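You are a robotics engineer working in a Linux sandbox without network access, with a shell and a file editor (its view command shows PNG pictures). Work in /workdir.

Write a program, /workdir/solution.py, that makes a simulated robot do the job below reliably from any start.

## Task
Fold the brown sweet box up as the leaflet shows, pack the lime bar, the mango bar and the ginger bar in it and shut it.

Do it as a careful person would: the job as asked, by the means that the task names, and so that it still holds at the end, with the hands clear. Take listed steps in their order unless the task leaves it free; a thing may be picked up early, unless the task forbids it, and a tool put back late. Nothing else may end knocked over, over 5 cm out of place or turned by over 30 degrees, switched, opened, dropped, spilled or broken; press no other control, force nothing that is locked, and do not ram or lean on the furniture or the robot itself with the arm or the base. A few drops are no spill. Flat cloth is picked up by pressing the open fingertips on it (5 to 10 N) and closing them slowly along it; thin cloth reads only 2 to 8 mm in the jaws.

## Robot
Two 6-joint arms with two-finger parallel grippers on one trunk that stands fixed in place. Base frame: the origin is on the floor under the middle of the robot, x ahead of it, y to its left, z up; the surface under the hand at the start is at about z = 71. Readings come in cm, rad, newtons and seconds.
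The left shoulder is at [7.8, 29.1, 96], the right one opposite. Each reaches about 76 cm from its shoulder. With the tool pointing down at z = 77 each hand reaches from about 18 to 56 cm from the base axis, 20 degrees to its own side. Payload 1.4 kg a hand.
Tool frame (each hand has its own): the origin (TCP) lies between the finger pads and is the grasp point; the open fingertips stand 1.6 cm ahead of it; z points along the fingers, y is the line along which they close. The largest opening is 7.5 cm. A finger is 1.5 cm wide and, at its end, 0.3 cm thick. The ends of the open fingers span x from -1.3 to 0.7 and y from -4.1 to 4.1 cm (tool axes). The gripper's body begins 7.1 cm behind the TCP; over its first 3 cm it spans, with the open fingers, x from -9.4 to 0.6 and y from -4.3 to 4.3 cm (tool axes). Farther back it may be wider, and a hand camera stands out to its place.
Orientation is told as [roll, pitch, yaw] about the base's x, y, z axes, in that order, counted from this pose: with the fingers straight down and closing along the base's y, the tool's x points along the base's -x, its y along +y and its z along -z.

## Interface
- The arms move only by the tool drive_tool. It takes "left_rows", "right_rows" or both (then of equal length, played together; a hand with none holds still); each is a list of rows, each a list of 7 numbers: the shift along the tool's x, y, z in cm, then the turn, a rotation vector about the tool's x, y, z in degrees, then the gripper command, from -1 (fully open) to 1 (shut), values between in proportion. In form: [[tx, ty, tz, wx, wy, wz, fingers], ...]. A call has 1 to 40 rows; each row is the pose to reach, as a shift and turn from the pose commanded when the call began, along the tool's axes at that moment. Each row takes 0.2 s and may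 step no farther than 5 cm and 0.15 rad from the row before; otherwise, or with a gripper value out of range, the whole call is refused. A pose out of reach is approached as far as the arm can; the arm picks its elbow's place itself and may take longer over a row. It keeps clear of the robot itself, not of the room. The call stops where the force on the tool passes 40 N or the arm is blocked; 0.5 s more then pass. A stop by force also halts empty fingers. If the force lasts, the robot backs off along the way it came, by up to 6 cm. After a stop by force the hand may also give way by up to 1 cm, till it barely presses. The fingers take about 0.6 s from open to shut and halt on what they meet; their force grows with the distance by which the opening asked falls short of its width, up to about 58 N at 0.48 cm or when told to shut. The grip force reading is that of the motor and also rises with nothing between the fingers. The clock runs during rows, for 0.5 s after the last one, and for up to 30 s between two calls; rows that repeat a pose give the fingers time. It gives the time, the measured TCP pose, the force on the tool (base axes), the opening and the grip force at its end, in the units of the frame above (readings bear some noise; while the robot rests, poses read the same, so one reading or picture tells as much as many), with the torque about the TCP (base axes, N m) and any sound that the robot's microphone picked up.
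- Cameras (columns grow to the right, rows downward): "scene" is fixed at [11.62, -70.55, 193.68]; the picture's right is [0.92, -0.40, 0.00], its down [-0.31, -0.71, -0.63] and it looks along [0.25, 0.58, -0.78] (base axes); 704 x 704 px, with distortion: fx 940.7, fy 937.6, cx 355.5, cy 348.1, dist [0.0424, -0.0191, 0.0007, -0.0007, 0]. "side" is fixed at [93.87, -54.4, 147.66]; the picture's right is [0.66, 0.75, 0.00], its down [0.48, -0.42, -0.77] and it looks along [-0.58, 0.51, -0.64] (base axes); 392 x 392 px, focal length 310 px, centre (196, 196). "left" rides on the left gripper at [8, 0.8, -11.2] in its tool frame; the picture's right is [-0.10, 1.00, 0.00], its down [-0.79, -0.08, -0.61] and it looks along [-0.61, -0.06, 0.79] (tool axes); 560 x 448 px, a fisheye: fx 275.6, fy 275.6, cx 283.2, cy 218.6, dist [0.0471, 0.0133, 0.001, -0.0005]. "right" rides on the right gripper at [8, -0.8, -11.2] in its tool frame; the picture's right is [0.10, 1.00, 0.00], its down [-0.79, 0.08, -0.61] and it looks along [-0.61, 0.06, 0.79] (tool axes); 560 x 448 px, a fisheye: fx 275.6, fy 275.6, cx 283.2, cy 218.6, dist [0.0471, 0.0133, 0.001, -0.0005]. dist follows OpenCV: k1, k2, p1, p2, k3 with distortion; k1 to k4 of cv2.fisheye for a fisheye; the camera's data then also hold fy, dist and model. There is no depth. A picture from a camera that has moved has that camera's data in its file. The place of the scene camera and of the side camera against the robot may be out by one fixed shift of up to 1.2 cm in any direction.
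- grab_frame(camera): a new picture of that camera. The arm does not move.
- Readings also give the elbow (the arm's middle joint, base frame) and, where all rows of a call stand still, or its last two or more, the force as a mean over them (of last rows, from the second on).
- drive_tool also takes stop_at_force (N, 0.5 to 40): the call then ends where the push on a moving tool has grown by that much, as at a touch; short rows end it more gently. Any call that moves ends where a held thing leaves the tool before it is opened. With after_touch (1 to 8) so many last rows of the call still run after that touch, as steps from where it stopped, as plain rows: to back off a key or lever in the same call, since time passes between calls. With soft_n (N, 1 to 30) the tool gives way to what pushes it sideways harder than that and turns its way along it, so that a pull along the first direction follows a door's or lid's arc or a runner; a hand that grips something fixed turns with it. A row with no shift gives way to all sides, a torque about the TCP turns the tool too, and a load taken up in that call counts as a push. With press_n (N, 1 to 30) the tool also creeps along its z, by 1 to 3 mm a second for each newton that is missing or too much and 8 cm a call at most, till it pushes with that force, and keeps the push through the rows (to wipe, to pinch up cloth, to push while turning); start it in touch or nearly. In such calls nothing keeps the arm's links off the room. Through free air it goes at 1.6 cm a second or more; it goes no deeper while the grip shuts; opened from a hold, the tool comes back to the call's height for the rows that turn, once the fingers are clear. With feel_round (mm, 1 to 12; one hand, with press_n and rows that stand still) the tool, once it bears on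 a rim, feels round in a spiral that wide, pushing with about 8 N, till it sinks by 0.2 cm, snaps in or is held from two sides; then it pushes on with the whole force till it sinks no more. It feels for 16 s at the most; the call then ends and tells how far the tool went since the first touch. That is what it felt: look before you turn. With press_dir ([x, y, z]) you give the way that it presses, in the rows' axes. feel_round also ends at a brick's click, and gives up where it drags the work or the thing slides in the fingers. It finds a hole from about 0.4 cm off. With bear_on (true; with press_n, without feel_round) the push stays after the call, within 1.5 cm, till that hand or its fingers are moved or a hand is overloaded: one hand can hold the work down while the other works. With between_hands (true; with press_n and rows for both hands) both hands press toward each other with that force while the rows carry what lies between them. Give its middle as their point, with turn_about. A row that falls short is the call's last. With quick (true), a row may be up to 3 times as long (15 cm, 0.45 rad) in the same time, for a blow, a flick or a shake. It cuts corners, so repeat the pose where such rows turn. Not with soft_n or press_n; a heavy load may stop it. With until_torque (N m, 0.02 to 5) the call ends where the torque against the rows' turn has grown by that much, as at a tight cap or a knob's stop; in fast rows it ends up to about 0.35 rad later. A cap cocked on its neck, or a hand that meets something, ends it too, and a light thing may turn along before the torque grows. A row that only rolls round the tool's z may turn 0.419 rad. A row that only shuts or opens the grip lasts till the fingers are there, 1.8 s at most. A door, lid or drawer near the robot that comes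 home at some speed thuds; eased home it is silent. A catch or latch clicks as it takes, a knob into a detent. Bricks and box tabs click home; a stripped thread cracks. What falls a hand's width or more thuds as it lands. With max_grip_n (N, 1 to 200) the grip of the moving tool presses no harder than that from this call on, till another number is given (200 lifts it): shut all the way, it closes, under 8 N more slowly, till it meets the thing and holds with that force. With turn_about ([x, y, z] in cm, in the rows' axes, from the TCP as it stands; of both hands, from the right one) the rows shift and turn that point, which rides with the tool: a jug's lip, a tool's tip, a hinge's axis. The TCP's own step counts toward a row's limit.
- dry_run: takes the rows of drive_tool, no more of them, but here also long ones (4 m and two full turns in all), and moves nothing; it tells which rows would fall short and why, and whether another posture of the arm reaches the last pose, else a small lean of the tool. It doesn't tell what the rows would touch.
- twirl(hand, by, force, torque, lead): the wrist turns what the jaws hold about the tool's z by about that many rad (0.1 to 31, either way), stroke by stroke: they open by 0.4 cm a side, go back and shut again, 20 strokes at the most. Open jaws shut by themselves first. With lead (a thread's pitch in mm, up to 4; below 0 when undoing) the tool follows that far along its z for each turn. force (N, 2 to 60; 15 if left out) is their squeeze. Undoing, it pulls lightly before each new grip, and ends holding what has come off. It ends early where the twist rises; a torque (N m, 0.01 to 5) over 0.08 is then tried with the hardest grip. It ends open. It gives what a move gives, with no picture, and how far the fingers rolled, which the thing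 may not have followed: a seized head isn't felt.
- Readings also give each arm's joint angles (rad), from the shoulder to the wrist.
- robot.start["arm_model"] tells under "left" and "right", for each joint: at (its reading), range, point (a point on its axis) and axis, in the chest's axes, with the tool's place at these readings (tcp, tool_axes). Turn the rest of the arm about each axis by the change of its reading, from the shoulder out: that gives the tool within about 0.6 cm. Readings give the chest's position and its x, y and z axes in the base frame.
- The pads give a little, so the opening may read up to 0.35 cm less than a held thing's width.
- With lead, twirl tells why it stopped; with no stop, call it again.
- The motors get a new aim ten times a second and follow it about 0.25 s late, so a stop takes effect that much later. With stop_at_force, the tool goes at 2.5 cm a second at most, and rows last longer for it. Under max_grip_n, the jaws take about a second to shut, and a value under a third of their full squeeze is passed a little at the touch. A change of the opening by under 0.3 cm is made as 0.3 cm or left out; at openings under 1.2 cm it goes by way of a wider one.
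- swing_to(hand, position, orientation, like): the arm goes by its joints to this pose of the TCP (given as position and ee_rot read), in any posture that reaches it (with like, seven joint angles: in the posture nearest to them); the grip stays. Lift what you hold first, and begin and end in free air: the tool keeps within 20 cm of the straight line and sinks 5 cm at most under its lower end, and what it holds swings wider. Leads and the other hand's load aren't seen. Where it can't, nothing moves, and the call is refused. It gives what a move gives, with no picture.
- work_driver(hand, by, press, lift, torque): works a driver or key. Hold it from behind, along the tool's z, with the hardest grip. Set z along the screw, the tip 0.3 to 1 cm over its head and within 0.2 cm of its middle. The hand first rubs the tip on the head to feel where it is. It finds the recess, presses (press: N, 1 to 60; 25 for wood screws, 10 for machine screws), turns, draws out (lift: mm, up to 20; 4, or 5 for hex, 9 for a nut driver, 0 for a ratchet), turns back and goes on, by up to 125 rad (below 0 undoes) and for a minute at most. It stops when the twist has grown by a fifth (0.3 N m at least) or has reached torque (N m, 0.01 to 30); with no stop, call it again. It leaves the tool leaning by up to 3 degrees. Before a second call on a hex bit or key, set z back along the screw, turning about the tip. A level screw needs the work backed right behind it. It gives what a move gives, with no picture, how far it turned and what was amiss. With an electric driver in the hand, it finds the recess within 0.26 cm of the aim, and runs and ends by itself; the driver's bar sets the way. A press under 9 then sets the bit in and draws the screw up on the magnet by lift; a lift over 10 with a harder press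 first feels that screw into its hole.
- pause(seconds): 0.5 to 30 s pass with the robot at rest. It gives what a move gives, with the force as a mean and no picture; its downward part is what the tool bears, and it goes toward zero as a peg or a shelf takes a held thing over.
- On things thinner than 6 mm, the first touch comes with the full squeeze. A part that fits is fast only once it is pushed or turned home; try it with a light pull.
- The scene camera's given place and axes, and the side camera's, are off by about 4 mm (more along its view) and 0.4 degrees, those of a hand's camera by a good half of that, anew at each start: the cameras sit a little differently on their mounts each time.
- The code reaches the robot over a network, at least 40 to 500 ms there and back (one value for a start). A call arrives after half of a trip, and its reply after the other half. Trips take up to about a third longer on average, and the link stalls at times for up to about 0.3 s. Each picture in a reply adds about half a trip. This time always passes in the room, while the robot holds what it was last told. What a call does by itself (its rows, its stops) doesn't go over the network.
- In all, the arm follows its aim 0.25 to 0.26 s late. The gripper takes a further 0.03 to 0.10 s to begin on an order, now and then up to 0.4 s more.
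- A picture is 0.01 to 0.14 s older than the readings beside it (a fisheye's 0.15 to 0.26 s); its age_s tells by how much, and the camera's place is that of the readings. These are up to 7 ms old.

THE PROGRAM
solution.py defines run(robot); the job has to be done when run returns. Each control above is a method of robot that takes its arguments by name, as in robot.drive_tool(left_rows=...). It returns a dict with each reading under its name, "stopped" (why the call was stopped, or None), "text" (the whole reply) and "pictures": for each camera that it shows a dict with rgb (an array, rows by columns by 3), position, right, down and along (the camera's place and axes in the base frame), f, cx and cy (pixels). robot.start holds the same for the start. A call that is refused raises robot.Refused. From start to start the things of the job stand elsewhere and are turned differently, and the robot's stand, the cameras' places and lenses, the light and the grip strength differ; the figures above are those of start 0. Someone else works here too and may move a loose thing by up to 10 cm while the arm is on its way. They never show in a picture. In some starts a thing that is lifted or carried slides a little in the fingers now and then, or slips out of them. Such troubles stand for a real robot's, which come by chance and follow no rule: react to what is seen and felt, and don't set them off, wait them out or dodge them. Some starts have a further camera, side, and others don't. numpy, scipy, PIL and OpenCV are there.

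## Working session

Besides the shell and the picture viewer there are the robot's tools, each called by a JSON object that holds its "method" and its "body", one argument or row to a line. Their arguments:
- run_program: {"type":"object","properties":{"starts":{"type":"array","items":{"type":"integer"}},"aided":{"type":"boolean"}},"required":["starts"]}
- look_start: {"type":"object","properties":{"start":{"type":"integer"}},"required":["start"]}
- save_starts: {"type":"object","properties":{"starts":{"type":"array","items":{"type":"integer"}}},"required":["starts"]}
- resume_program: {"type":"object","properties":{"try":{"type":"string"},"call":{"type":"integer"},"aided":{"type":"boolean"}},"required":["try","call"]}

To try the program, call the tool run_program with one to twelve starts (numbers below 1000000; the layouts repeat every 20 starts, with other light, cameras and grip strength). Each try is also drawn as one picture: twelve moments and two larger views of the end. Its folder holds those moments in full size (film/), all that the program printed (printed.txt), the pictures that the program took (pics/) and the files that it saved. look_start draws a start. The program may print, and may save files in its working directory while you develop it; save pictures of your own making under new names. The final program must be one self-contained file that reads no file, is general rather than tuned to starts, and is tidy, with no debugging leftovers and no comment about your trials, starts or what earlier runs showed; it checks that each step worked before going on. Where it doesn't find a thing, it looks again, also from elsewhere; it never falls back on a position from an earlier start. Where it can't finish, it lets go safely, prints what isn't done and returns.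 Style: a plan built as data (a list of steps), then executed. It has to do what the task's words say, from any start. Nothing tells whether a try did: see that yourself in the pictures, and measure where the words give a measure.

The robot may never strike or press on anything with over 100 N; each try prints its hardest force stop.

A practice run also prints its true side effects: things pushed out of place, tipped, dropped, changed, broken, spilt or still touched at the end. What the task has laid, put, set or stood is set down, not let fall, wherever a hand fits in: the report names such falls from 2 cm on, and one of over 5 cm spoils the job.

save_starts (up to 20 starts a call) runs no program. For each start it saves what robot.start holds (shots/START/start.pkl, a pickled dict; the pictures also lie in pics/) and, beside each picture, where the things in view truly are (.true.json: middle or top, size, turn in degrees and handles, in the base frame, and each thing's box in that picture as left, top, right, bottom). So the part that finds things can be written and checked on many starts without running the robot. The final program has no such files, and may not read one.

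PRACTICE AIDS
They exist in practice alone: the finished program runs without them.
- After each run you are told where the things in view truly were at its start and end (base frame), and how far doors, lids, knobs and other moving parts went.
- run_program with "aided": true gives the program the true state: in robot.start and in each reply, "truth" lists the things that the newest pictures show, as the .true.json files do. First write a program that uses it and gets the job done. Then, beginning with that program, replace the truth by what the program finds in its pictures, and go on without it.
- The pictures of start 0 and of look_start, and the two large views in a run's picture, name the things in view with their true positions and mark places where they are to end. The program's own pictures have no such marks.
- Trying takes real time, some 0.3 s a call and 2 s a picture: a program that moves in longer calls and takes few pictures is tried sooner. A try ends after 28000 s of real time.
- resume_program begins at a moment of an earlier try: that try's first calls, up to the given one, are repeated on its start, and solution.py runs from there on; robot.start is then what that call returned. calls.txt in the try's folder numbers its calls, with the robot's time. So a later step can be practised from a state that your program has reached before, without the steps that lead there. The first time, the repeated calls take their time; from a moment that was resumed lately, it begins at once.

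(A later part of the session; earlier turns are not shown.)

```bash
cd /workdir && cat src/l_front.py dev/x2.py dev/harness.py dev/mk.py dev/mock.py dev/o.sh dev/guard.py dev/pics.py dev/lg.py
```

```text
# ---------------------------------------------------------------- the front wall

def brace(rig, hand, push):
    """Lets the hand that holds the box down lean against a push along the box's y."""
    way = rig.holds[hand]
    rig.move(hand, [way.moved(force=way.force - push * rig.world.axes[:, 1])], speed=1.0)


def facing(world, flip, y, z, tilt, gap=0.0, push=0.0, press=0.0, x=0.0):
    """Fingers that lean toward the lid, the nearer one with its tip at (x, y, z) of the box."""
    closing = world.axes @ (0, cos(tilt), sin(tilt))
    R = frame(world.axes @ (0, sin(tilt), -cos(tilt)), flip * closing)
    return Way(world.at(x, y, z) + gap / 2 * closing, R, gap, world.axes @ (0, push, -press))


def swinging(world, flip, tilt, middle, angle, radius, inward=0.0, onward=0.0):
    """Shut fingers at an angle round a crease of the front, pushing toward it and round it."""
    return facing(world, flip, middle[0] - radius * cos(angle), middle[1] + radius * sin(angle), tilt, 0,
                  inward * cos(angle) + onward * sin(angle), inward * sin(angle) - onward * cos(angle))


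def plan_front(rig, strokes, what, tilts=(45, 40, 35)):
    options = [([way for ways in strokes(flip, tilt) for way in ways][::2], -0.004 * abs(tilt - tilts[0]), strokes(flip, tilt))
               for flip in (1, -1) for tilt in tilts]
    return rig.choose('right', options, what)


def watched(rig, ways, **options):  # DEV
    for way in ways:  # DEV
        rig.move('right', [way], **options); where(rig, 'right'); peek(rig, 'right', 'front wall', 'wall top', 'inner wall')  # DEV


def crease_inner_wall(rig):
    """Pushes the raised inner wall right over, while the front wall, not yet creased, stays down."""
    world = rig.world

    def strokes(flip, tilt):
        def round_crease(*step):
            return swinging(world, flip, tilt, (-12.55, 0.4), *step)

        start = world.angle('inner wall')
        arc = [(30, 3.2, 0, 0.5), (55, 3.0, 0, 1.5), (80, 2.9, 0.3, 2), (105, 2.9, 0.3, 2), (130, 2.9, 0.3, 2), (150, 2.9, 0.3, 2)]
        push = [round_crease(*step) for step in arc if step[0] > start - 8]
        _, y, _ = world.local(world.spot('inner wall', 5.0)[0])
        low = 1.0 if start < 45 else 2.5
        down = [facing(world, flip, min(y, -13) - 1.5, z, tilt) for z in (8, low)]
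        under = [facing(world, flip, -15.6, low, tilt)] * int(start < 45)
        return down, under + push, [round_crease(angle, 3) for angle in (125, 95, 65)] + [facing(world, flip, -17, 9, tilt)]

    def act(down, push, back):
        brace(rig, 'left', 2)
        rig.move('right', down, speed=1.5, max_grip_n=10)
        watched(rig, push, speed=0.8)
        rig.wait(4)
        rig.move('right', back, speed=1.2)
        world.stir(0.5)
        world.expect('inner wall', 85, 15)

    rig.achieve('right', lambda: plan_front(rig, strokes, 'the inner wall'), act, lambda: world.beyond('inner wall', 72),
                'the inner wall does not stay folded', 2)


def crease_front_wall(rig):
    """Takes the upright inner wall by its faces and lifts it till the front wall's crease gives."""
    world = rig.world

    def strokes(flip, tilt):
        def holding(angle, gap, up=0.0):
            lean = tilt - 0.15 * angle
            y, z = -7.15 - 5.4 * cos(angle) - 2.2 * sin(lean), 5.4 * sin(angle) + 2.2 * cos(lean)
            return facing(world, flip, y - gap / 2 * cos(lean), z - gap / 2 * sin(lean), lean, gap, up * sin(angle), -up * cos(angle), -2.5)

        start = world.angle('front wall')
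        around = holding(start, 4.0)
        over = around.moved(-6 * around.R[:, 2])
        return [over, around], [holding(angle, 0, np.interp(angle, (start, 20), (0, 3))) for angle in np.linspace(start, 36, 6)]

    def act(down, lift):
        brace(rig, 'left', 0)
        rig.move('right', down, speed=1.5, max_grip_n=20)
        rig.move('right', lift[:1], rest=6)
        watched(rig, lift, speed=0.6)
        rig.insist('right', lift[-1], unit(lift[-1].force), 8)
        where(rig, 'right'); peek(rig, 'right', 'front wall', 'wall top', 'inner wall')  # DEV
        rig.wait(4)
        rig.move('right', lift[3:4], speed=0.8)
        rig.move('right', [Way(*rig.arms['right'].pose(), 4.5)], rest=3)
        rig.lift_off('right', 6.5)
        world.stir(0.5)
        world.expect('front wall', 18, 10)
        world.expect('inner wall', 65, 12)

    rig.achieve('right', lambda: plan_front(rig, strokes, 'the inner wall', (0, 5, 10)), act, lambda: world.beyond('front wall', 11),
                'the front wall does not come up', 2)


def raise_front(rig):
    """Pushes the shut fingers under the corner of the creased front wall and swings it upright."""
    world = rig.world

    def strokes(flip, tilt):
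        start = world.angle('front wall')
        arc = [(8, 5.6, 0.5, 0), (15, 5.0, 1.5, 1), (30, 4.8, 1.5, 2), (50, 4.4, 0.5, 2.5), (70, 4.0, 0, 2.5), (86, 3.8, 0, 2.5)]
        push = [swinging(world, flip, tilt, (-7.45, 0), *step) for step in arc if step[0] > start - 22]
        low = world.local(push[0].tip)[2]
        outer = min(world.local(world.spot('inner wall', out)[0])[1] for out in (0, 5))
        down = [facing(world, flip, outer - 1.5, z, tilt) for z in (8, low)]
        return down, push, [facing(world, flip, y, z, tilt) for y, z in ((-9.5, 3), (-13, 3), (-15, 10))]

    def act(down, push, back):
        brace(rig, 'left', 2.5)
        rig.move('right', down, speed=1.5, max_grip_n=10)
        watched(rig, push, speed=0.8)
        rig.wait(4)
        rig.move('right', back, speed=1.2)
        world.stir(0.5)
        world.expect('front wall', 46, 12)
        world.expect('inner wall', world.angle('inner wall'), 8)

    rig.achieve('right', lambda: plan_front(rig, strokes, 'the front wall'), act, lambda: world.beyond('front wall', 35),
                'the front wall does not stay up', 2)


def roll_front(rig):
    """One finger stands the front wall up while the other rolls the inner wall over the ears; then they pinch them."""
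    world = rig.world

    def strokes(flip, tilt):
        def behind(angle, radius, lean, gap, push, press):
            y, z = -7.15 - radius * cos(angle) - 0.15 * sin(angle), radius * sin(angle) - 0.15 * cos(angle)
            return facing(world, flip, y, z, lean, gap, push, press)

        point, _, normal = world.spot('inner wall', 3.1)
        _, y, z = world.local(point - 1.5 * normal)
        first = facing(world, flip, y - 3.9 * cos(tilt), z - 3.9 * sin(tilt), tilt, 3.9)
        up = [behind(angle, 4.2, tilt, 3.9, 1.8, 0) for angle in np.linspace(world.angle('front wall') + 12, 83, 3)]
        roll = [(83, 3.4, tilt, 3.9, 1.5, 2.5), (82, 2.7, tilt, 4.0, 1, 5), (82, 2.0, 38, 3.9, 0.5, 7), (85, 1.9, 28, 3.2, 0.5, 7),
                (88, 1.8, 17, 2.3, 1, 6), (90, 1.7, 8, 1.6, 1, 4), (90, 1.6, 0, 1.1, 1, 2)]
        return [first.moved(4 * EZ), first], up, [behind(*step) for step in roll]

    down, up, roll = rig.approach('right', lambda: plan_front(rig, strokes, 'the inner wall'))
    rig.move('right', down, speed=1.5, max_grip_n=30)
    more = rig.guide('right', up, 4, speed=0.8)
    more = rig.guide('right', roll, 10, more, speed=0.8, spin=0.06)
    rig.last = roll[-1]
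def find(rig):
    rig.world.update('left',rig.robot.start['pictures']['left']); rig.survey('left')
def park(rig,h): rig.park(h)
def survey(rig,h): rig.survey(h)
def home(rig):
    w=rig.world; P=('wall top','inner wall','front wall')
    def pinch(x,side,gap,z=1.8):
        way=facing(w,np.sign(rig.last.R[1,1]),-7.2,z,0,1.1,0,0,x).moved(gap=gap); way.R=turn(w.axes[:,1],-side)@way.R; return way
    rig.move('right',[pinch(0,0,1.8)],rest=3,max_grip_n=6)
    rig.guide('right',[pinch(-2,20,1.8),pinch(-3.5,40,1.8)],4,speed=0.8,spin=0.06)
    rig.move('right',[Way(*rig.arms['right'].pose(),0)],rest=7); where(rig,'right')
    rig.lift_off('left',6)
    for p,a,s in (('front wall',90.5,1),('wall top',58,2),('inner wall',121,2),('left side',88,1),('right side',88,1),('left front ear',90,1),('right front ear',90,1)): w.expect(p,a,s)
    w.stir(0.6,2,0.5)
    def top(): return Way(w.at(5.5,-6.55,5.2),leaning(w.yaw-90,25,-45),0)
    rig.travel('left',top().moved(3*EZ+2*w.axes[:,1])); rig.look('left')
    rig.guide('left',[top().moved(1.5*EZ),top().moved(0.5*EZ)],2,speed=0.8); rig.look('left'); way=top()
    rig.last=way
def home2(rig):
    w=rig.world; way=rig.last.moved(-0.3*w.axes[:,1]); P=('wall top','inner wall','front wall'); a=rig.arms['right']
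    here=Way(*a.pose(),0)
    def jaws(g,**k): rig.move('right',[here.moved((g-0.9)/2*w.axes[:,1],gap=g)],rest=4,**k); print('jaws',g,a.opening,a.grip,end=''); peek(rig,'left',*P)
    rig.move('left',[way.moved(-0.1*EZ,force=-3*EZ)],speed=0.8,rest=3)
    jaws(1.5); jaws(2.2)
    for f in (3,7,11,15,19,23):
        rig.move('left',[way.moved(-0.2*EZ,force=-f*EZ)],speed=0.8,rest=3); print(f,a.opening,a.grip,end=''); where(rig,'left'); peek(rig,'left',*P)
    jaws(1.8,max_grip_n=30); jaws(1.4); jaws(1.05); jaws(0.5); jaws(4)
    rig.lift_off('left',5); peek(rig,'left',*P)
P=(40.5,17.5)
STEPS=[('find',find),
 ('side',fold_flap,'left side',79,141,(46,17.5,8)),
 ('slide',slide_box,*P,-10),
 ('far',fold_flap,'right side',79,141,P),
 ('iw',fold_flap,'inner wall',27,62,P),
 ('parkl',park,'left'),
 ('surv',survey,'right'),
 ('holdr',hold_down,'right',-2.5,75,36,90,14),
 ('lbe',fold_ear,'left','left back ear'),
 ('rbe',fold_ear,'left','right back ear'),
 ('gor',let_go,'right'),
 ('holdl',hold_down,'left',2.5,-90,33,180,20),
 ('lfe',fold_ear,'right','left front ear'),
 ('rfe',fold_ear,'right','right front ear'),
 ('up',crease_inner_wall),
 ('lift',crease_front_wall),
 ('raise',raise_front),
 ('parkr',park,'right'),
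 ('offl',lambda rig: rig.lift_off('left',9)),
 ('drag',drag_box,40,10.5),
 ('holdl2',hold_down,'left',4.2,-90,38,180,14),
 ('roll',roll_front),
 ('home',home),
 ('home2',home2),
]
def main(rig):
    names=[s[0] for s in STEPS]
    for name,f,*a in STEPS[names.index(FROM) if FROM else 0:]:
        snap(rig,name)
        if name==UNTIL: return
        f(rig,*a)
    snap(rig,'end')


# ================= dev harness
import pickle, base64, time, zlib
np.set_printoptions(precision=2, suppress=True, linewidth=170)
class Proxy:
    def __init__(s, robot, n0):
        s.r, s.n, s.log, s.start, s.Refused, s.truth = robot, n0, [], robot.start, robot.Refused, robot.start.get('truth')
    def __getattr__(s, name):
        f = getattr(s.r, name)
        def call(**k):
            r = f(**k); s.n += 1; s.t = r.get('time_s')
            if r.get('truth'): s.truth = r['truth']
            s.log.append((s.n, name, k, {a: b for a, b in r.items() if a not in ('pictures', 'text')}))
            odd = [f'{a}={str(r[a])[:90]}' for a in r if not a.startswith(('left_', 'right_', 'chest')) and a not in ('stopped', 'text', 'time_s', 'truth', 'pictures', 'taken') and 'allow' not in a and 'stop' not in a]
            if r.get('stopped') or odd: print(f'   #{s.n}', r.get('stopped') or '', *odd)
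            return r
        return call
def short(n): return ''.join(w[0] for w in n.split()) if ' ' in n else n
def truth_of(rig): return {t['name'].replace('brown sweet box', '').strip(): t for t in rig.robot.truth or []}
LOOKS = []
_update = World.update
def _upd(self, hand, picture):
    rig = RIG[0]; rob = rig.robot
    LOOKS.append((rob.n, hand, pickle.dumps(self), rob.truth))
    _fit = World.fit; got = []
    def fit(s, h, v): got.append(_fit(s, h, v)); return got[-1]
    World.fit = fit
    try: ok = _update(self, hand, picture)
    finally: World.fit = _fit
    f, moved = got[-1]; T = truth_of(rig); b = T.get(''); out = []
    for n in BLANK.names[1:]:
        a, t = self.angle(n), T.get(n, {}).get('now')
        if abs(a) > 2 or (t and abs(t) > 2):
            if VERBOSE or self.doubt(n) > 3 or (t is not None and abs(t - a) > 2.5) or abs(a - LAST.get(n, 0)) > 3:
                out.append(f"{short(n)} {a:.0f}" + (f"~{self.doubt(n):.0f}" if self.doubt(n) > 2 else '') + (f"/{t:.0f}" if t is not None else ''))
        LAST[n] = a
    e = '' if not b else f" err({self.x[0]-b['centre'][0]:.1f} {self.x[1]-b['centre'][1]:.1f} {self.x[2]-b['centre'][2]:.1f} {self.yaw-b['yaw']:.0f} t{b.get('tilt')})"
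    print(f"  #{rob.n} {hand[0]} {'' if ok else 'NOT SEEN '}{'WIDE ' if moved else ''}{f.share:.2f}/{f.seen:.0f} box {self.x[0]:.1f} {self.x[1]:.1f} {self.yaw:.0f}{e}", *out)
    return ok
World.update = _upd
RIG, LAST, VERBOSE, SNAPS = [None], {}, False, {}
def snap(rig, name):
    r = rig.take(rig.robot.pause(seconds=0.5)); rob = rig.robot; rig.robot = None; rig.heard = ''
    SNAPS[rob.n] = (name, pickle.dumps(rig.__dict__), [r['time_s'], *r['left_position'], *r['right_position']]); rig.robot = rob
    print(f'== {name} @{rob.n} t={r["time_s"]}')
    finish()
FROM = None
def begin(robot):
    global FROM
    r = robot.start
    if r.get('time_s', 0) > 0.1:
        key = np.array([r['time_s'], *r['left_position'], *r['right_position']])
        n, FROM, k, blob = min(STATES, key=lambda s: np.abs(key - s[2]).sum()); print('resumed', FROM, n, 'mismatch', np.abs(key - k).max().round(2))
        rig = Rig.__new__(Rig); rig.__dict__.update(Loader(io.BytesIO(zlib.decompress(base64.b64decode(blob)))).load()); rig.robot = Proxy(robot, n)
        rig.__dict__.setdefault('holds', {})
        for a in rig.arms.values(): a.__dict__.setdefault('adrift', False)
    else: rig = Rig(Proxy(robot, 0))
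    RIG[0] = rig; return rig
import io, sys, types
class Loader(pickle.Unpickler):
    def find_class(s, m, n): return globals()[n] if n in ('Arm', 'World', 'Way', 'Rig') else super().find_class(m, n)
_m = types.ModuleType('boxdev'); sys.modules['boxdev'] = _m
for _c in (Arm, World, Way, Rig): _c.__module__ = 'boxdev'; setattr(_m, _c.__name__, _c)
def finish():
    pickle.dump(dict(log=RIG[0].robot.log, looks=LOOKS, snaps=SNAPS, moves=MOVES), open('dev.pkl', 'wb'))
MOVES = []
_move = Rig.move
def _mv(self, hand, ways, *a, **k):
    arm = self.arms[hand]; q0, c0 = arm.q.copy(), arm.command.copy(); r = _move(self, hand, ways, *a, **k)
    MOVES.append(dict(n=self.robot.n, hand=hand, q0=q0, c0=c0, q=arm.q.copy(), c=arm.command.copy(), aim=arm.aim.copy(), load=arm.load.copy(), g=arm.weight(arm.q), ok=r)); return r
Rig.move = _mv
def where(rig, hand, tag=''):
    tip, R = rig.arms[hand].pose(); w = rig.world; a = rig.arms[hand]
    print(f'    {tag} {hand[0]} tip', w.local(tip), 'z', R[:, 2] @ w.axes, 'dq', np.degrees(a.q - a.aim).round(1), 'gap', a.opening)
def run(robot):
    import contextlib, traceback
    with open('out.txt', 'w', buffering=1) as f, contextlib.redirect_stdout(f):
        rig = begin(robot)
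        try: main(rig)
        except Exception: traceback.print_exc(limit=-3, file=f)
        finally: finish()
def peek(rig, hand, *panels):
    rig.picture(hand); T = truth_of(rig)
    print(f'    #{rig.robot.n} true', {short(n): t['now'] for n, t in T.items() if abs(t.get('now', 0)) > 1.5 and (not panels or n in panels or abs(t['now'] - rig.world.angle(n)) > 4)})
def tell(rig,hand,panel,tag=''):
    rig.picture(hand); T=truth_of(rig); a=rig.arms[hand]; tip,R=a.pose(); w=rig.world; i=BLANK.index[panel]
    out=w.axes@BLANK.out[i]; o=w.at(*BLANK.pivot[i]); c=R[:,1]*np.sign(R[:,1]@out)
    inner,outer=tip-c*a.opening/2-o,tip+c*a.opening/2-o
    r=[l for l in rig.robot.log if hand+'_gripper_force' in l[3]][-1][3]
    print(f"   #{rig.robot.n} {np.round(tag,2) if not isinstance(tag,str) else tag} tilt {np.degrees(np.arcsin(c[2])):.1f} in {inner@out:.2f} gap {a.opening:.2f} G {r[hand+'_gripper_force']} a {T.get(panel,{}).get('now')}")
#!/usr/bin/env python3
"""mk.py exp.py [RUNprefix:stepname ...] ; env LIMIT UNTIL"""
import sys,glob,pickle,base64,zlib,os,py_compile
os.chdir('/workdir')
s=''.join(open(f).read() for f in sorted(glob.glob('src/*.py')))
states=[]
for a in sys.argv[2:]:
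    run,step=a.split(':')
    for f in glob.glob(f'runs/{run}/dev.pkl') or sorted(glob.glob(f'runs/{run}*/dev.pkl')):
        for n,(name,blob,key) in pickle.load(open(f,'rb'))['snaps'].items():
            if name==step: states.append((n,name,key,base64.b64encode(zlib.compress(blob)).decode())); print(f.split('/')[1],n,name)
s+='UNTIL=%r\n'%os.environ.get('UNTIL')
s+=f'STATES={states!r}\n'+open('dev/harness.py').read()+open(sys.argv[1]).read()+'\n'+open('dev/guard.py').read().replace('LIMIT_S',os.environ.get('LIMIT','600'))
open('solution.py','w').write(s); py_compile.compile('solution.py',doraise=True)
# kinematic dry test of planning code (no pictures): returns a rig with the box at a pose
exec(open('/workdir/dev/lib.py').read())
class FakeRobot:
    def __init__(s,st): s.start=load_start(st)
def where(*a): pass
peek=tell=where
def put(rig,h,way):
    arm=rig.arms[h]; true,aim,load,_=arm.plan(way,arm.seed(way.tip)); arm.q=arm.aim=aim; arm.load=load; arm.command=aim+load/STIFFNESS; arm.gap=arm.opening=way.gap
    full=0.01*arm.jacobian(true).T@way.wrench(); z=way.R[:,2]; w=rig.world
    return f"{h[0]} at {w.local(way.tip).round(1)} tilt {np.degrees(np.arccos(-z[2])):.0f} az {heading(z)-w.yaw:.0f} x {heading(way.R[:,0])-w.yaw:.0f} q {np.degrees(true).round()} cap {np.linalg.norm(load)/(np.linalg.norm(full)+1e-9):.2f}"
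def fake(st=1,x=48,y=18,yaw=-6,**ang):
    rig=Rig(FakeRobot(st)); rig.world.x[:4]=x,y,73.15,np.radians(yaw)
    for k,v in ang.items(): rig.world.expect(k.replace('_',' '),v,1)
    for h in HANDS:
        arm=rig.arms[h]; az=25*np.sign(arm.points[0,1]); put(rig,h,Way(np.r_[arm.points[0,:2]+24*np.array([cos(az),sin(az)]),96],leaning(az,0,0),7))
    rig.approach=lambda h,plan,done=lambda:False: None if done() else plan(); rig.look=lambda h: True
    def move(h,ways,*a,**k): rig.said=put(rig,h,ways[-1]); return True
    rig.move=move; rig.wait=lambda s:0
    return rig
def why(rig,hand,ways,coming=None):
    arm=rig.arms[hand]; other=rig.arms[OTHER[hand]].room(coming); q=arm.seed(ways[0].tip); worst={}
    for k,way in enumerate(ways):
        q,aim,load,miss=arm.plan(way,q); c=aim+load/STIFFNESS; room=np.minimum(np.minimum(aim,c)-arm.range[:,0],arm.range[:,1]-np.maximum(aim,c)); b=arm.balls(q,c)
        ap=np.linalg.norm(b[:,None,:3]-other[:,:3],axis=2)-b[:,None,3]-other[:,3]
        for n,v in ((f'J{room.argmin()+1}',room.min()),('miss',0.2-miss),('J4stop',WRIST_STOP-q[3]),('elbow',(min(aim[2],c[2])-0.35)/2),('beam',(b[:10,0]-b[:10,3]).min()/40-0.35),('apart',(ap.min()-1)/25)):
            if v<worst.get(n,(0.12,))[0]: worst[n]=(v,k)
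    return ' '.join(f'{n}={v:.2f}@{k}' for n,(v,k) in worst.items()) or 'ok'
def verbose(n=8):
    def choose(self,hand,options,what,coming=None):
        print('   ',what,' | '.join(why(self,hand,o[0],coming) for o in options[:n])); return CH(self,hand,options,what,coming)
    Rig.choose=choose if n else CH
CH=Rig.choose
def snapped(run,step,st=1):
    d=load_run(run); n,(name,blob,key)=[(n,s) for n,s in d['snaps'].items() if s[0]==step][0]
    r=fake(st); D=unp(blob); D.pop('robot'); r.__dict__.update(D); return r
#!/bin/bash
# compact view of a run's prints
sed -E 's/ z \[[^]]*\]//; s/ dq \[[^]]*\]//' /workdir/runs/$1*/out.txt | awk '/ tip /{printf "%s",$0; next}{print}' | tr -s ' ' | tr -d "'" | grep -v '^ *[~^]*$' | cut -c1-${2:-170}
def _guarded(inner, wall=LIMIT_S):
    def run(robot):
        import threading, os, sys, traceback, time
        main = threading.get_ident(); t0 = time.time()
        def stop():
            print('WATCHDOG'); traceback.print_stack(sys._current_frames()[main], file=sys.stdout); sys.stdout.flush(); os._exit(3)
        t = threading.Timer(wall, stop); t.daemon = True; t.start()
        try: inner(robot)
        finally: t.cancel(); print('real s', round(time.time() - t0), 'cpu', round(time.process_time()))
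    return run
run = _guarded(run)
"""pics.py RUN n,n,n [crop x0,y0,x1,y1] [cols] [scale] [fit]"""
exec(open('/workdir/dev/lib.py').read())
d=load_run(sys.argv[1] if sys.argv[1]!='-' else None); o=dict(a.split('=') for a in sys.argv[3:]); ims=[]; s=float(o.get('s',1)); c=[int(v) for v in o.get('c','0,0,560,448').split(',')]
for n in map(int,sys.argv[2].split(',')):
    p=load_pic(d['pic'][n]); L=[l for l in d['looks'] if l[0]==n]
    if L and o.get('fit'):
        w=unp(L[0][2]); v=w.view(L[0][1],p); f,_=w.fit(L[0][1],v); im=draw(f,s); im[cv2.resize(v.free,im.shape[1::-1])<0.5,2]=110; print(n,round(f.share,2),round(f.seen),f.state()[2].round())
    else: im=cv2.resize(p['rgb'],None,fx=s,fy=s,interpolation=cv2.INTER_CUBIC)
    if p['rgb'].shape[0]!=448: im=cv2.resize(im,(int(560*s),int(448*s)))
    im=im[int(c[1]*s):int(c[3]*s),int(c[0]*s):int(c[2]*s)].copy(); cv2.putText(im,str(n),(4,18),0,0.6,(255,255,0),2); ims.append(im)
sheet(ims,int(o.get('n',min(3,len(ims)))))
exec(open('/workdir/dev/lib.py').read())
d=load_run(sys.argv[1]); a,b=int(sys.argv[2]),int(sys.argv[3]); h=sys.argv[4] if len(sys.argv)>4 else 'left'
for n,name,k,r in d['log']:
    if a<=n<=b and h+'_position' in r: print(n,name[:5],len(k.get(h+'_rows',[])),'t',r['time_s'],r[h+'_position'],'F',r[h+'_wrist_force'],'T',r[h+'_torque'],r[h+'_finger_gap'],r[h+'_gripper_force'])
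```

```bash
cd /workdir
ls runs/059_start1 runs/059_start1/film | head -40; ls start0/pics; cat dev/lib.py; cat src/d_fit.py
```

```text
runs/059_start1:
calls.txt
dev.pkl
film
film.png
out.txt
pics
printed.txt
solution.py

runs/059_start1/film:
00_951s.png
01_951s.png
02_951s.png
03_1002s.png
04_1002s.png
05_1002s.png
06_1002s.png
07_1002s.png
08_1002s.png
09_1019s.png
10_1019s.png
11_1019s.png
000_left.json
000_left.png
000_right.json
000_right.png
000_scene.json
000_scene.png
000_side.json
000_side.png
import sys,glob,json,pickle,time,os
sys.path.insert(0,'/workdir/dev')
from util import *
for f in sorted(glob.glob('/workdir/src/*.py')): exec(compile(open(f).read(),f,'exec'))
np.set_printoptions(precision=2,suppress=True,linewidth=170)
def draw(fit,s=1.5,text=''):
    e=fit.edges(); im=cv2.resize(fit.view.picture['rgb'],None,fx=s,fy=s,interpolation=cv2.INTER_CUBIC)
    sup,ins=e.support()
    for u,a,b,o in zip(e.pixels,sup,ins,e.outline):
        c=(0,0,255) if not b else ((0,255,0) if o else (0,255,255)) if a>0.4 else ((255,0,0) if o else (255,0,255))
        cv2.circle(im,tuple(int(v) for v in ((u+0.5)*s-0.5)*16),24,c,-1,cv2.LINE_AA,4)
    cv2.putText(im,text,(5,im.shape[0]-10),0,0.55,(255,255,0),1,cv2.LINE_AA); return im
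def sheet(ims,n,out='/workdir/v/a.png'):
    ims=list(ims); ims+=[ims[0]*0]*(-len(ims)%n)
    Image.fromarray(np.vstack([np.hstack(ims[k:k+n]) for k in range(0,len(ims),n)])).save(out)
def camR(p):
    u,_,v=np.linalg.svd(np.column_stack([p['right'],p['down'],p['along']])); return u@v
def loose_prior(Rb,tb,sp=1.2,sr=0.06):
    # camera error about a point 14 cm ahead of it
    c=Rb.T@(np.array([0,0,14.])-tb); M=np.eye(6); M[:3,3:]=np.array([cross(c,e) for e in np.eye(3)]).T
    S=np.eye(20)*np.radians(0.3)**2; S[:6,:6]=M@np.diag([sp**2]*3+[sr**2]*3)@M.T; return S
import io,types
class Loader(pickle.Unpickler):
    def find_class(s,m,n): return globals()[n] if m=='boxdev' else super().find_class(m,n)
def unp(b): return Loader(io.BytesIO(b)).load()
def rundir(run=None): return f'/workdir/runs/{run}' if run and os.path.isdir(f'/workdir/runs/{run}') else sorted(glob.glob(f'/workdir/runs/{run or ""}*'))[-1]
def load_run(run=None):
    r=rundir(run); d=pickle.load(open(r+'/dev.pkl','rb')); g=[n for n,name,k,_ in d['log'] if name=='grab_frame']
    f=[p for p in sorted(glob.glob(r+'/pics/*.png')) if not os.path.basename(p).startswith('000')]
    d['pic']=dict(zip(g,f[-len(g):] if g else [])); d['dir']=r; return d


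# ---------------------------------------------------------------- fitting the box to a picture

class View:
    """A picture of a hand camera. Points are given in the camera's axes."""

    def __init__(self, picture, covers=()):
        self.picture = picture
        self.rgb = cv2.GaussianBlur(picture['rgb'].astype(np.float32), (0, 0), 0.7)
        red, green, blue = cv2.split(cv2.GaussianBlur(self.rgb, (0, 0), 0.8) + 3)
        warm, yellow = np.log(red / green), np.log(green / blue)
        card = (warm > 0.02) & (warm < 0.42) & (yellow > 0.17) & (yellow > 0.95 * warm)
        level = np.percentile(red[card], 70) if card.sum() > 2000 else 150
        blocked = (red < 0.42 * level) & (yellow + warm < 0.4) | (red < 0.2 * level)
        self.card = (card & (red > 0.2 * level)).astype(np.float32)
        self.free = 1 - blocked.astype(np.float32)
        for points in covers:
            ahead = points[unit(points)[:, 2] > 0.15]
            if len(ahead) > 2:
                cv2.fillConvexPoly(self.free, cv2.convexHull(self.project(ahead).astype(np.int32)), 0)
        self.tan, self.hue = ((self.rgb[..., 1] - k * self.rgb[..., 2]).clip(0) + 0.07 * level for k in (0.55, 0.88))
        self.chroma = ((green + 3) ** 2 / (red + 3) / (blue + 3)) ** 1.2

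    def project(self, points):
        p, k = self.picture, self.picture['dist']
        radius = np.hypot(points[..., 0], points[..., 1]) + 1e-9
        angle = np.arctan2(radius, points[..., 2]).clip(0, 1.45)
        a2 = angle * angle
        scale = angle * (1 + a2 * (k[0] + a2 * (k[1] + a2 * (k[2] + a2 * k[3])))) / radius
        return points[..., :2] * scale[..., None] * (p['f'], p.get('fy', p['f'])) + (p['cx'], p['cy'])

    @staticmethod
    def read(image, pixels):
        flat = pixels.reshape(len(pixels), -1, 2).astype(np.float32)
        return cv2.remap(image, flat, None, cv2.INTER_LINEAR).reshape(pixels.shape[:-1])


class Edges:
    """The edges of the box that a view should show, each as a step from card to something darker."""

    def __init__(self, view, R0, t0, angles, panels=None):
        B = BLANK
        R, t = B.fold(R0, t0, angles)
        pick = np.arange(len(B.owner)) if panels is None else np.flatnonzero(panels[B.owner])
        owner, crease = B.owner[pick], B.crease[pick]
        middle = np.einsum('nij,nj->ni', R[owner], B.points[pick]) + t[owner]
        out = np.einsum('nij,nj->ni', R[owner], B.normals[pick])
        ray = unit(middle)
        face = R[owner, :, 2] * -np.sign((R[owner, :, 2] * ray).sum(1))[:, None]
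        along = cross(out, face)
        aside = unit(cross(ray, along))
        aside *= np.sign((aside * (out - 0.05 * face)).sum(1))[:, None]
        face_seen, cut_seen = (aside * out).sum(1), -(aside * face).sum(1) * ~crease
        near = middle + HALF_CARD * np.where(crease[:, None], aside, face)
        far = middle - HALF_CARD * face
        ahead = B.depth(R, t, np.vstack([near - 0.1 * aside, near + 0.4 * aside, far + 0.15 * aside]),
                        np.r_[owner, np.where(crease, -1, owner), owner]).reshape(3, -1)
        outline = np.isinf(ahead[1])
        first = (ahead[0] < 0.3) & (face_seen > 0.08) & (outline | (cut_seen > 0.25) & (ahead[1] < 0.3))
        second = (cut_seen > 0.4) & np.isfinite(ahead[2]) & (ahead[2] < -0.3)
        keep = np.r_[np.flatnonzero(first), np.flatnonzero(second)]
        points, aside = np.vstack([near[first], far[second]]), np.vstack([aside[first], -aside[second]])
        pixels = view.project(points)
        inside = (np.abs(pixels - (280, 224)) < (274, 218)).all(1) & (unit(points)[:, 2] > 0.5)
        self.outline = np.r_[outline[first], np.zeros(second.sum(), bool)][inside]
        self.edge = np.r_[B.edge[pick][first], 200 + B.edge[pick][second]][inside]
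        keep, aside = keep[inside], aside[inside]
        self.points, self.pixels, self.owner, self.aside = points[inside], pixels[inside], owner[keep], aside
        self.along = (view.project(self.points + 0.02 * along[keep]) - self.pixels) / 0.02
        self.normal = unit(self.along[:, ::-1] * (1, -1))
        scale = ((view.project(self.points + 0.02 * aside) - self.pixels) * self.normal).sum(1) / 0.02
        self.normal *= np.sign(scale)[:, None]
        self.scale = np.abs(scale)
        self.weight = np.minimum(1, np.linalg.norm(self.along, axis=1) / 8)
        self.view, self.R, self.t = view, R, t

    def jacobian(self):
        """Pixels across each edge for a shift and a turn of the box, in its axes, and for each crease."""
        B, R, t = BLANK, self.R, self.t
        force = self.aside * self.scale[:, None]
        axes = np.einsum('kij,kj->ki', R, B.axis)[1:]
        pivots = (np.einsum('kij,kj->ki', R, B.pivot) + t)[1:]
        moment = cross(self.points, force)
        creases = (moment @ axes.T - force @ cross(axes, pivots).T) * B.below[1:, self.owner].T
        return np.hstack([force @ R[0], cross(self.points - t[0], force) @ R[0], creases])

    def search(self, image, reach, count=4):
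        """The strongest steps across each edge: their offsets and strengths, and whether the edge is in sight."""
        view, offsets = self.view, np.arange(-2 * reach - 6, 2 * reach + 11) / 2
        line = self.pixels[:, None] + offsets[:, None] * self.normal[:, None]
        tan = sum(view.read(image, line + k * self.along[:, None]) for k in (-0.2, -0.1, 0, 0.1, 0.2))
        card, free = view.read(view.card, line), view.read(view.free, line)
        inner, outer = tan[:, 3:-11], tan[:, 7:-7]
        step = (inner - outer) / (inner + outer + 1e-3)
        rise = inner - outer
        before, here, after = rise[:, :-2], rise[:, 1:-1], rise[:, 2:]
        strength = ((step[:, 1:-1] - 0.025) / 0.09).clip(0, 1.3) * (here >= before) * (here > after)
        strength *= card[:, 1:-15] * np.maximum(free[:, 15:-1], free[:, 12:-4])
        place = offsets[6:-10] + 0.25 * (before - after) / np.minimum(before - 2 * here + after, -1e-6)
        best = np.argsort(-strength * (1 - 0.3 * np.abs(offsets[6:-10]) / reach), 1)[:, :count]
        middle = 2 * reach + 6
        in_sight = free[:, middle - 5] * np.maximum(free[:, middle + 9], free[:, middle + 6]) > 0.5
        strength = np.take_along_axis(strength, best, 1)
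        return np.take_along_axis(place, best, 1) * (strength > 0), strength, in_sight

    def support(self, width=1.3):
        """How well the picture bears out each edge, from 0 to 1, and whether it is in sight."""
        if len(self.pixels) == 0:
            return np.zeros(0), np.zeros(0, bool)
        support = 0
        for image in (self.view.tan, self.view.hue, self.view.chroma):
            place, strength, in_sight = self.search(image, 4, 2)
            support = np.maximum(support, (strength.clip(0, 1) * np.exp(-0.5 * (place / width) ** 2)).max(1))
        return support, in_sight

    def score(self, width=1.3):
        support, in_sight = self.support(width)
        return float((self.weight * in_sight * (support - np.where(self.outline, 0.4, 0.25))).sum())


class Fit:
    """The box in a view. Its unknowns are a shift, a turn and the creases' angles, counted from a first guess."""

    def __init__(self, view, R0, t0, angles, spread):
        self.view, self.R0, self.t0, self.angles0 = view, R0, t0, angles
        self.spread, self.prior = spread, np.linalg.inv(spread)
        self.x = np.zeros(len(spread))
        self.information = np.zeros_like(spread)

    def state(self, x=None):
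        x = self.x if x is None else x
        return self.R0 @ exp_rot(x[3:6]), self.t0 + self.R0 @ x[:3], self.angles0 + np.r_[0, np.degrees(x[6:])]

    def edges(self, x=None, panels=None):
        return Edges(self.view, *self.state(x), panels)

    def refine(self, spread, panels=None, tries=1):
        """Pulls the edges onto the steps that lie within the given spread, from several beginnings."""
        edges = self.edges(panels=panels)
        if len(edges.pixels) < 10:
            return
        J = edges.jacobian()
        wide = np.sqrt(np.einsum('ni,ij,nj->n', J, spread, J))
        reach = int(np.clip(2.5 * np.percentile(wide, 85), 4, 40))
        by_light, by_colour = edges.search(self.view.tan, reach), edges.search(self.view.chroma, reach, 2)
        place = np.hstack([by_light[0], by_colour[0]])
        strength = np.hstack([by_light[1], 0.5 * by_colour[1] * edges.outline[:, None]])
        share = edges.weight / (1 + np.bincount(edges.edge)[edges.edge] / 5)
        noise = 0.25 + 0.015 * edges.scale
        d = np.random.default_rng(0).standard_normal((tries, len(spread))) @ np.linalg.cholesky(spread).T
        d[0] = 0
        first = np.clip(np.median(wide) / (2 if tries > 1 else 1), 1.5, 7)
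        for width in np.r_[np.geomspace(first, 1.0, 7), 0.8]:
            miss = place - (d @ J.T)[..., None]
            liking = strength * np.exp(-0.5 * (miss / width) ** 2)
            miss = np.take_along_axis(miss, liking.argmax(2)[..., None], 2)[..., 0]
            liking = liking.max(2).clip(0, 1)
            w = liking * share / (noise ** 2 + (width - 0.8) ** 2)
            information = (J.T * w[:, None]) @ J
            pull = (w * miss) @ J - (self.x + d) @ self.prior
            d += np.linalg.solve(information + self.prior, pull[..., None])[..., 0]
        cost = np.einsum('mi,ij,mj->m', self.x + d, self.prior, self.x + d)
        best = np.argmax(liking @ edges.weight - 0.5 * cost)
        self.x, self.information = self.x + d[best], information[best]

    def left_over(self):
        return np.linalg.inv(self.information + self.prior)

    def swing(self, panel):
        """Tries all likely angles of one crease."""
        k = 5 + panel
        sigma, trials = np.sqrt(self.spread[k, k]), []
        for angle in np.radians(np.arange(-15, 180, 1.5) - self.angles0[panel]):
            if abs(angle) < 4 * sigma:
                x = self.x.copy()
                x[k] = angle
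                trials.append((self.edges(x, BLANK.below[panel]).score(1.8) - 0.3 * (angle / sigma) ** 2, angle))
        self.x[k] = max(trials, default=(0, 0))[1]

    def places(self):
        """The likeliest places of the box on the table, far round the first guess."""
        edges = self.edges()
        R, t, angles = self.state()
        flat_R, flat_t = BLANK.fold(np.eye(3), np.zeros(3), angles)
        pick = np.flatnonzero(~BLANK.crease | (angles[BLANK.owner] > 30))[::3]
        owner = BLANK.owner[pick]
        points = np.einsum('nij,nj->ni', flat_R[owner], BLANK.points[pick]) + flat_t[owner]
        along = np.einsum('nij,nj->ni', flat_R[owner], cross(EZ, BLANK.normals[pick]))
        shifts = np.array([(x, y, 0) for x in np.arange(-14, 14.1) for y in np.arange(-14, 14.1)])
        tan, found = cv2.GaussianBlur(self.view.tan * (0.7 + 0.3 * self.view.card), (0, 0), 1.5), []
        for yaw in np.arange(-44, 45, 4.0):
            Q = R @ turn(EZ, yaw)
            aside = unit(cross(points @ Q.T + t, along @ Q.T))
            aside *= np.sign((aside * (np.einsum('nij,nj->ni', flat_R[owner], BLANK.normals[pick]) @ Q.T)).sum(1))[:, None]
            outline = np.isinf(BLANK.depth(Q @ flat_R, flat_t @ Q.T + t, points @ Q.T + t + 0.8 * aside, -1))
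            where = (points @ Q.T)[outline] + (t + shifts @ R.T)[:, None]
            inner, outer = (self.view.project(where + k * aside[outline]) for k in (-0.8, 0.8))
            a, b = self.view.read(tan, inner), self.view.read(tan, outer)
            step = np.tanh(8 * (a - b) / (a + b + 1e-3))
            in_sight = self.view.read(self.view.free, inner) * self.view.read(self.view.free, outer)
            score = (in_sight * (np.minimum(step, self.view.read(self.view.card, inner)) - 0.3)).sum(1)
            found += [(score[i], np.r_[shifts[i], 0, 0, np.radians(yaw)]) for i in np.argsort(-score)[:3]]
        best = []
        for _, x in sorted(found, key=lambda item: -item[0]):
            if len(best) < 4 and all(np.abs((x - y) * (1, 1, 1, 1, 1, 16)).max() > 1.5 for y in best):
                best.append(x)
        return best

    def solve(self):
        """Fits the panels that are well known first, then finds the others. Gives the share of the outline seen."""
        loose = [i for i in range(1, len(BLANK.names)) if self.spread[5 + i, 5 + i] > np.radians(4) ** 2]
        firm = ~BLANK.below[loose].any(0)
        self.refine(self.spread, firm, tries=40)
        if loose:
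            self.refine(4 * self.left_over(), firm)
        for panel in loose + (loose if len(loose) > 1 else []):
            self.swing(panel)
        near = self.left_over() * 4
        near = np.linalg.inv(np.linalg.inv(near) + np.diag([0] * 6 + [np.radians(2.5) ** -2] * (len(near) - 6)))
        self.refine(near, tries=12)
        self.refine(self.left_over())
        edges = self.edges()
        support, in_sight = edges.support()
        weight = edges.weight * in_sight * edges.outline
        self.seen, self.share = weight.sum(), (weight * support).sum() / (weight.sum() + 5)
        self.merit = (weight * (support - 0.4)).sum()
        return self
```

View /workdir/start0/pics/000_scene.png

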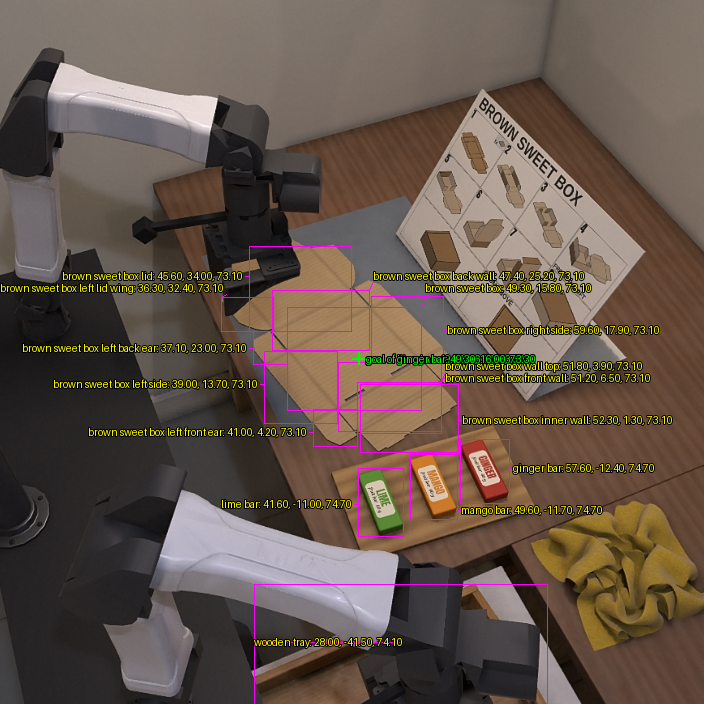

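```bash
cd /workdir && cat runs/059_start1/printed.txt | cut -c1-400 | tail -40; dev/o.sh 059 | tail -30; python3 -c "
from PIL import Image
im=Image.open('runs/059_start1/film.png'); print(im.size)
im=Image.open('runs/059_start1/film/11_1019s.png'); print(im.size)"
```

```text
real s 67 cpu 1
resumed home2 606 mismatch 0.02
== home2 @607 t=987.1
jaws 1.5 1.51 1.3 #610 true {iw: 116.6, fw: 89.9, wt: 54.5}
jaws 2.2 2.23 0.8 #612 true {iw: 109.1, fw: 89.1, wt: 52.5}
3 2.23 1.4 l tip [ 5.38 -6.67 5.09] gap 0.06 #614 true {iw: 109.1, fw: 89.1, wt: 52.5}
7 2.23 0.8 l tip [ 5.35 -6.59 5.03] gap 0.06 #616 true {iw: 109.2, fw: 89.1, wt: 52.5}
11 2.23 0.0 l tip [ 5.33 -6.64 4.94] gap 0.06 #618 true {iw: 108.9, fw: 89.2, wt: 52.9}
15 2.23 0.8 l tip [ 5.32 -6.62 4.87] gap 0.08 #620 true {iw: 105.5, fw: 89.0, wt: 56.8}
19 2.23 0.8 l tip [ 5.27 -6.6 4.78] gap 0.08 #622 true {iw: 99.5, fw: 88.8, wt: 63.2}
23 2.21 0.0 l tip [ 5.17 -6.47 4.39] gap 0.0 #624 true {iw: 83.4, fw: 88.6, wt: 82.5}
 #625 stopped in row 5 (right hand): the held thing left the tool; the commanded pose is now the measured one heard=click, click
jaws 1.8 1.83 0.1 #626 true {iw: 98.7, fw: 89.5, wt: 80.3}
jaws 1.4 1.43 0.0 #628 true {iw: 98.7, fw: 89.5, wt: 80.3}
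jaws 1.05 1.05 1.6 #630 true {fw: 89.5, iw: 98.9, wt: 80.3}
jaws 0.5 0.86 38.1 #632 true {iw: 100.6, fw: 90.0, wt: 79.9}
jaws 4 3.97 0.1 #634 true {iw: 100.9, fw: 89.6, wt: 78.1}
 #637 true {iw: 100.9, fw: 89.5, wt: 78.1}
== end @638 t=1018.8
(1280, 1000)
(640, 400)
```

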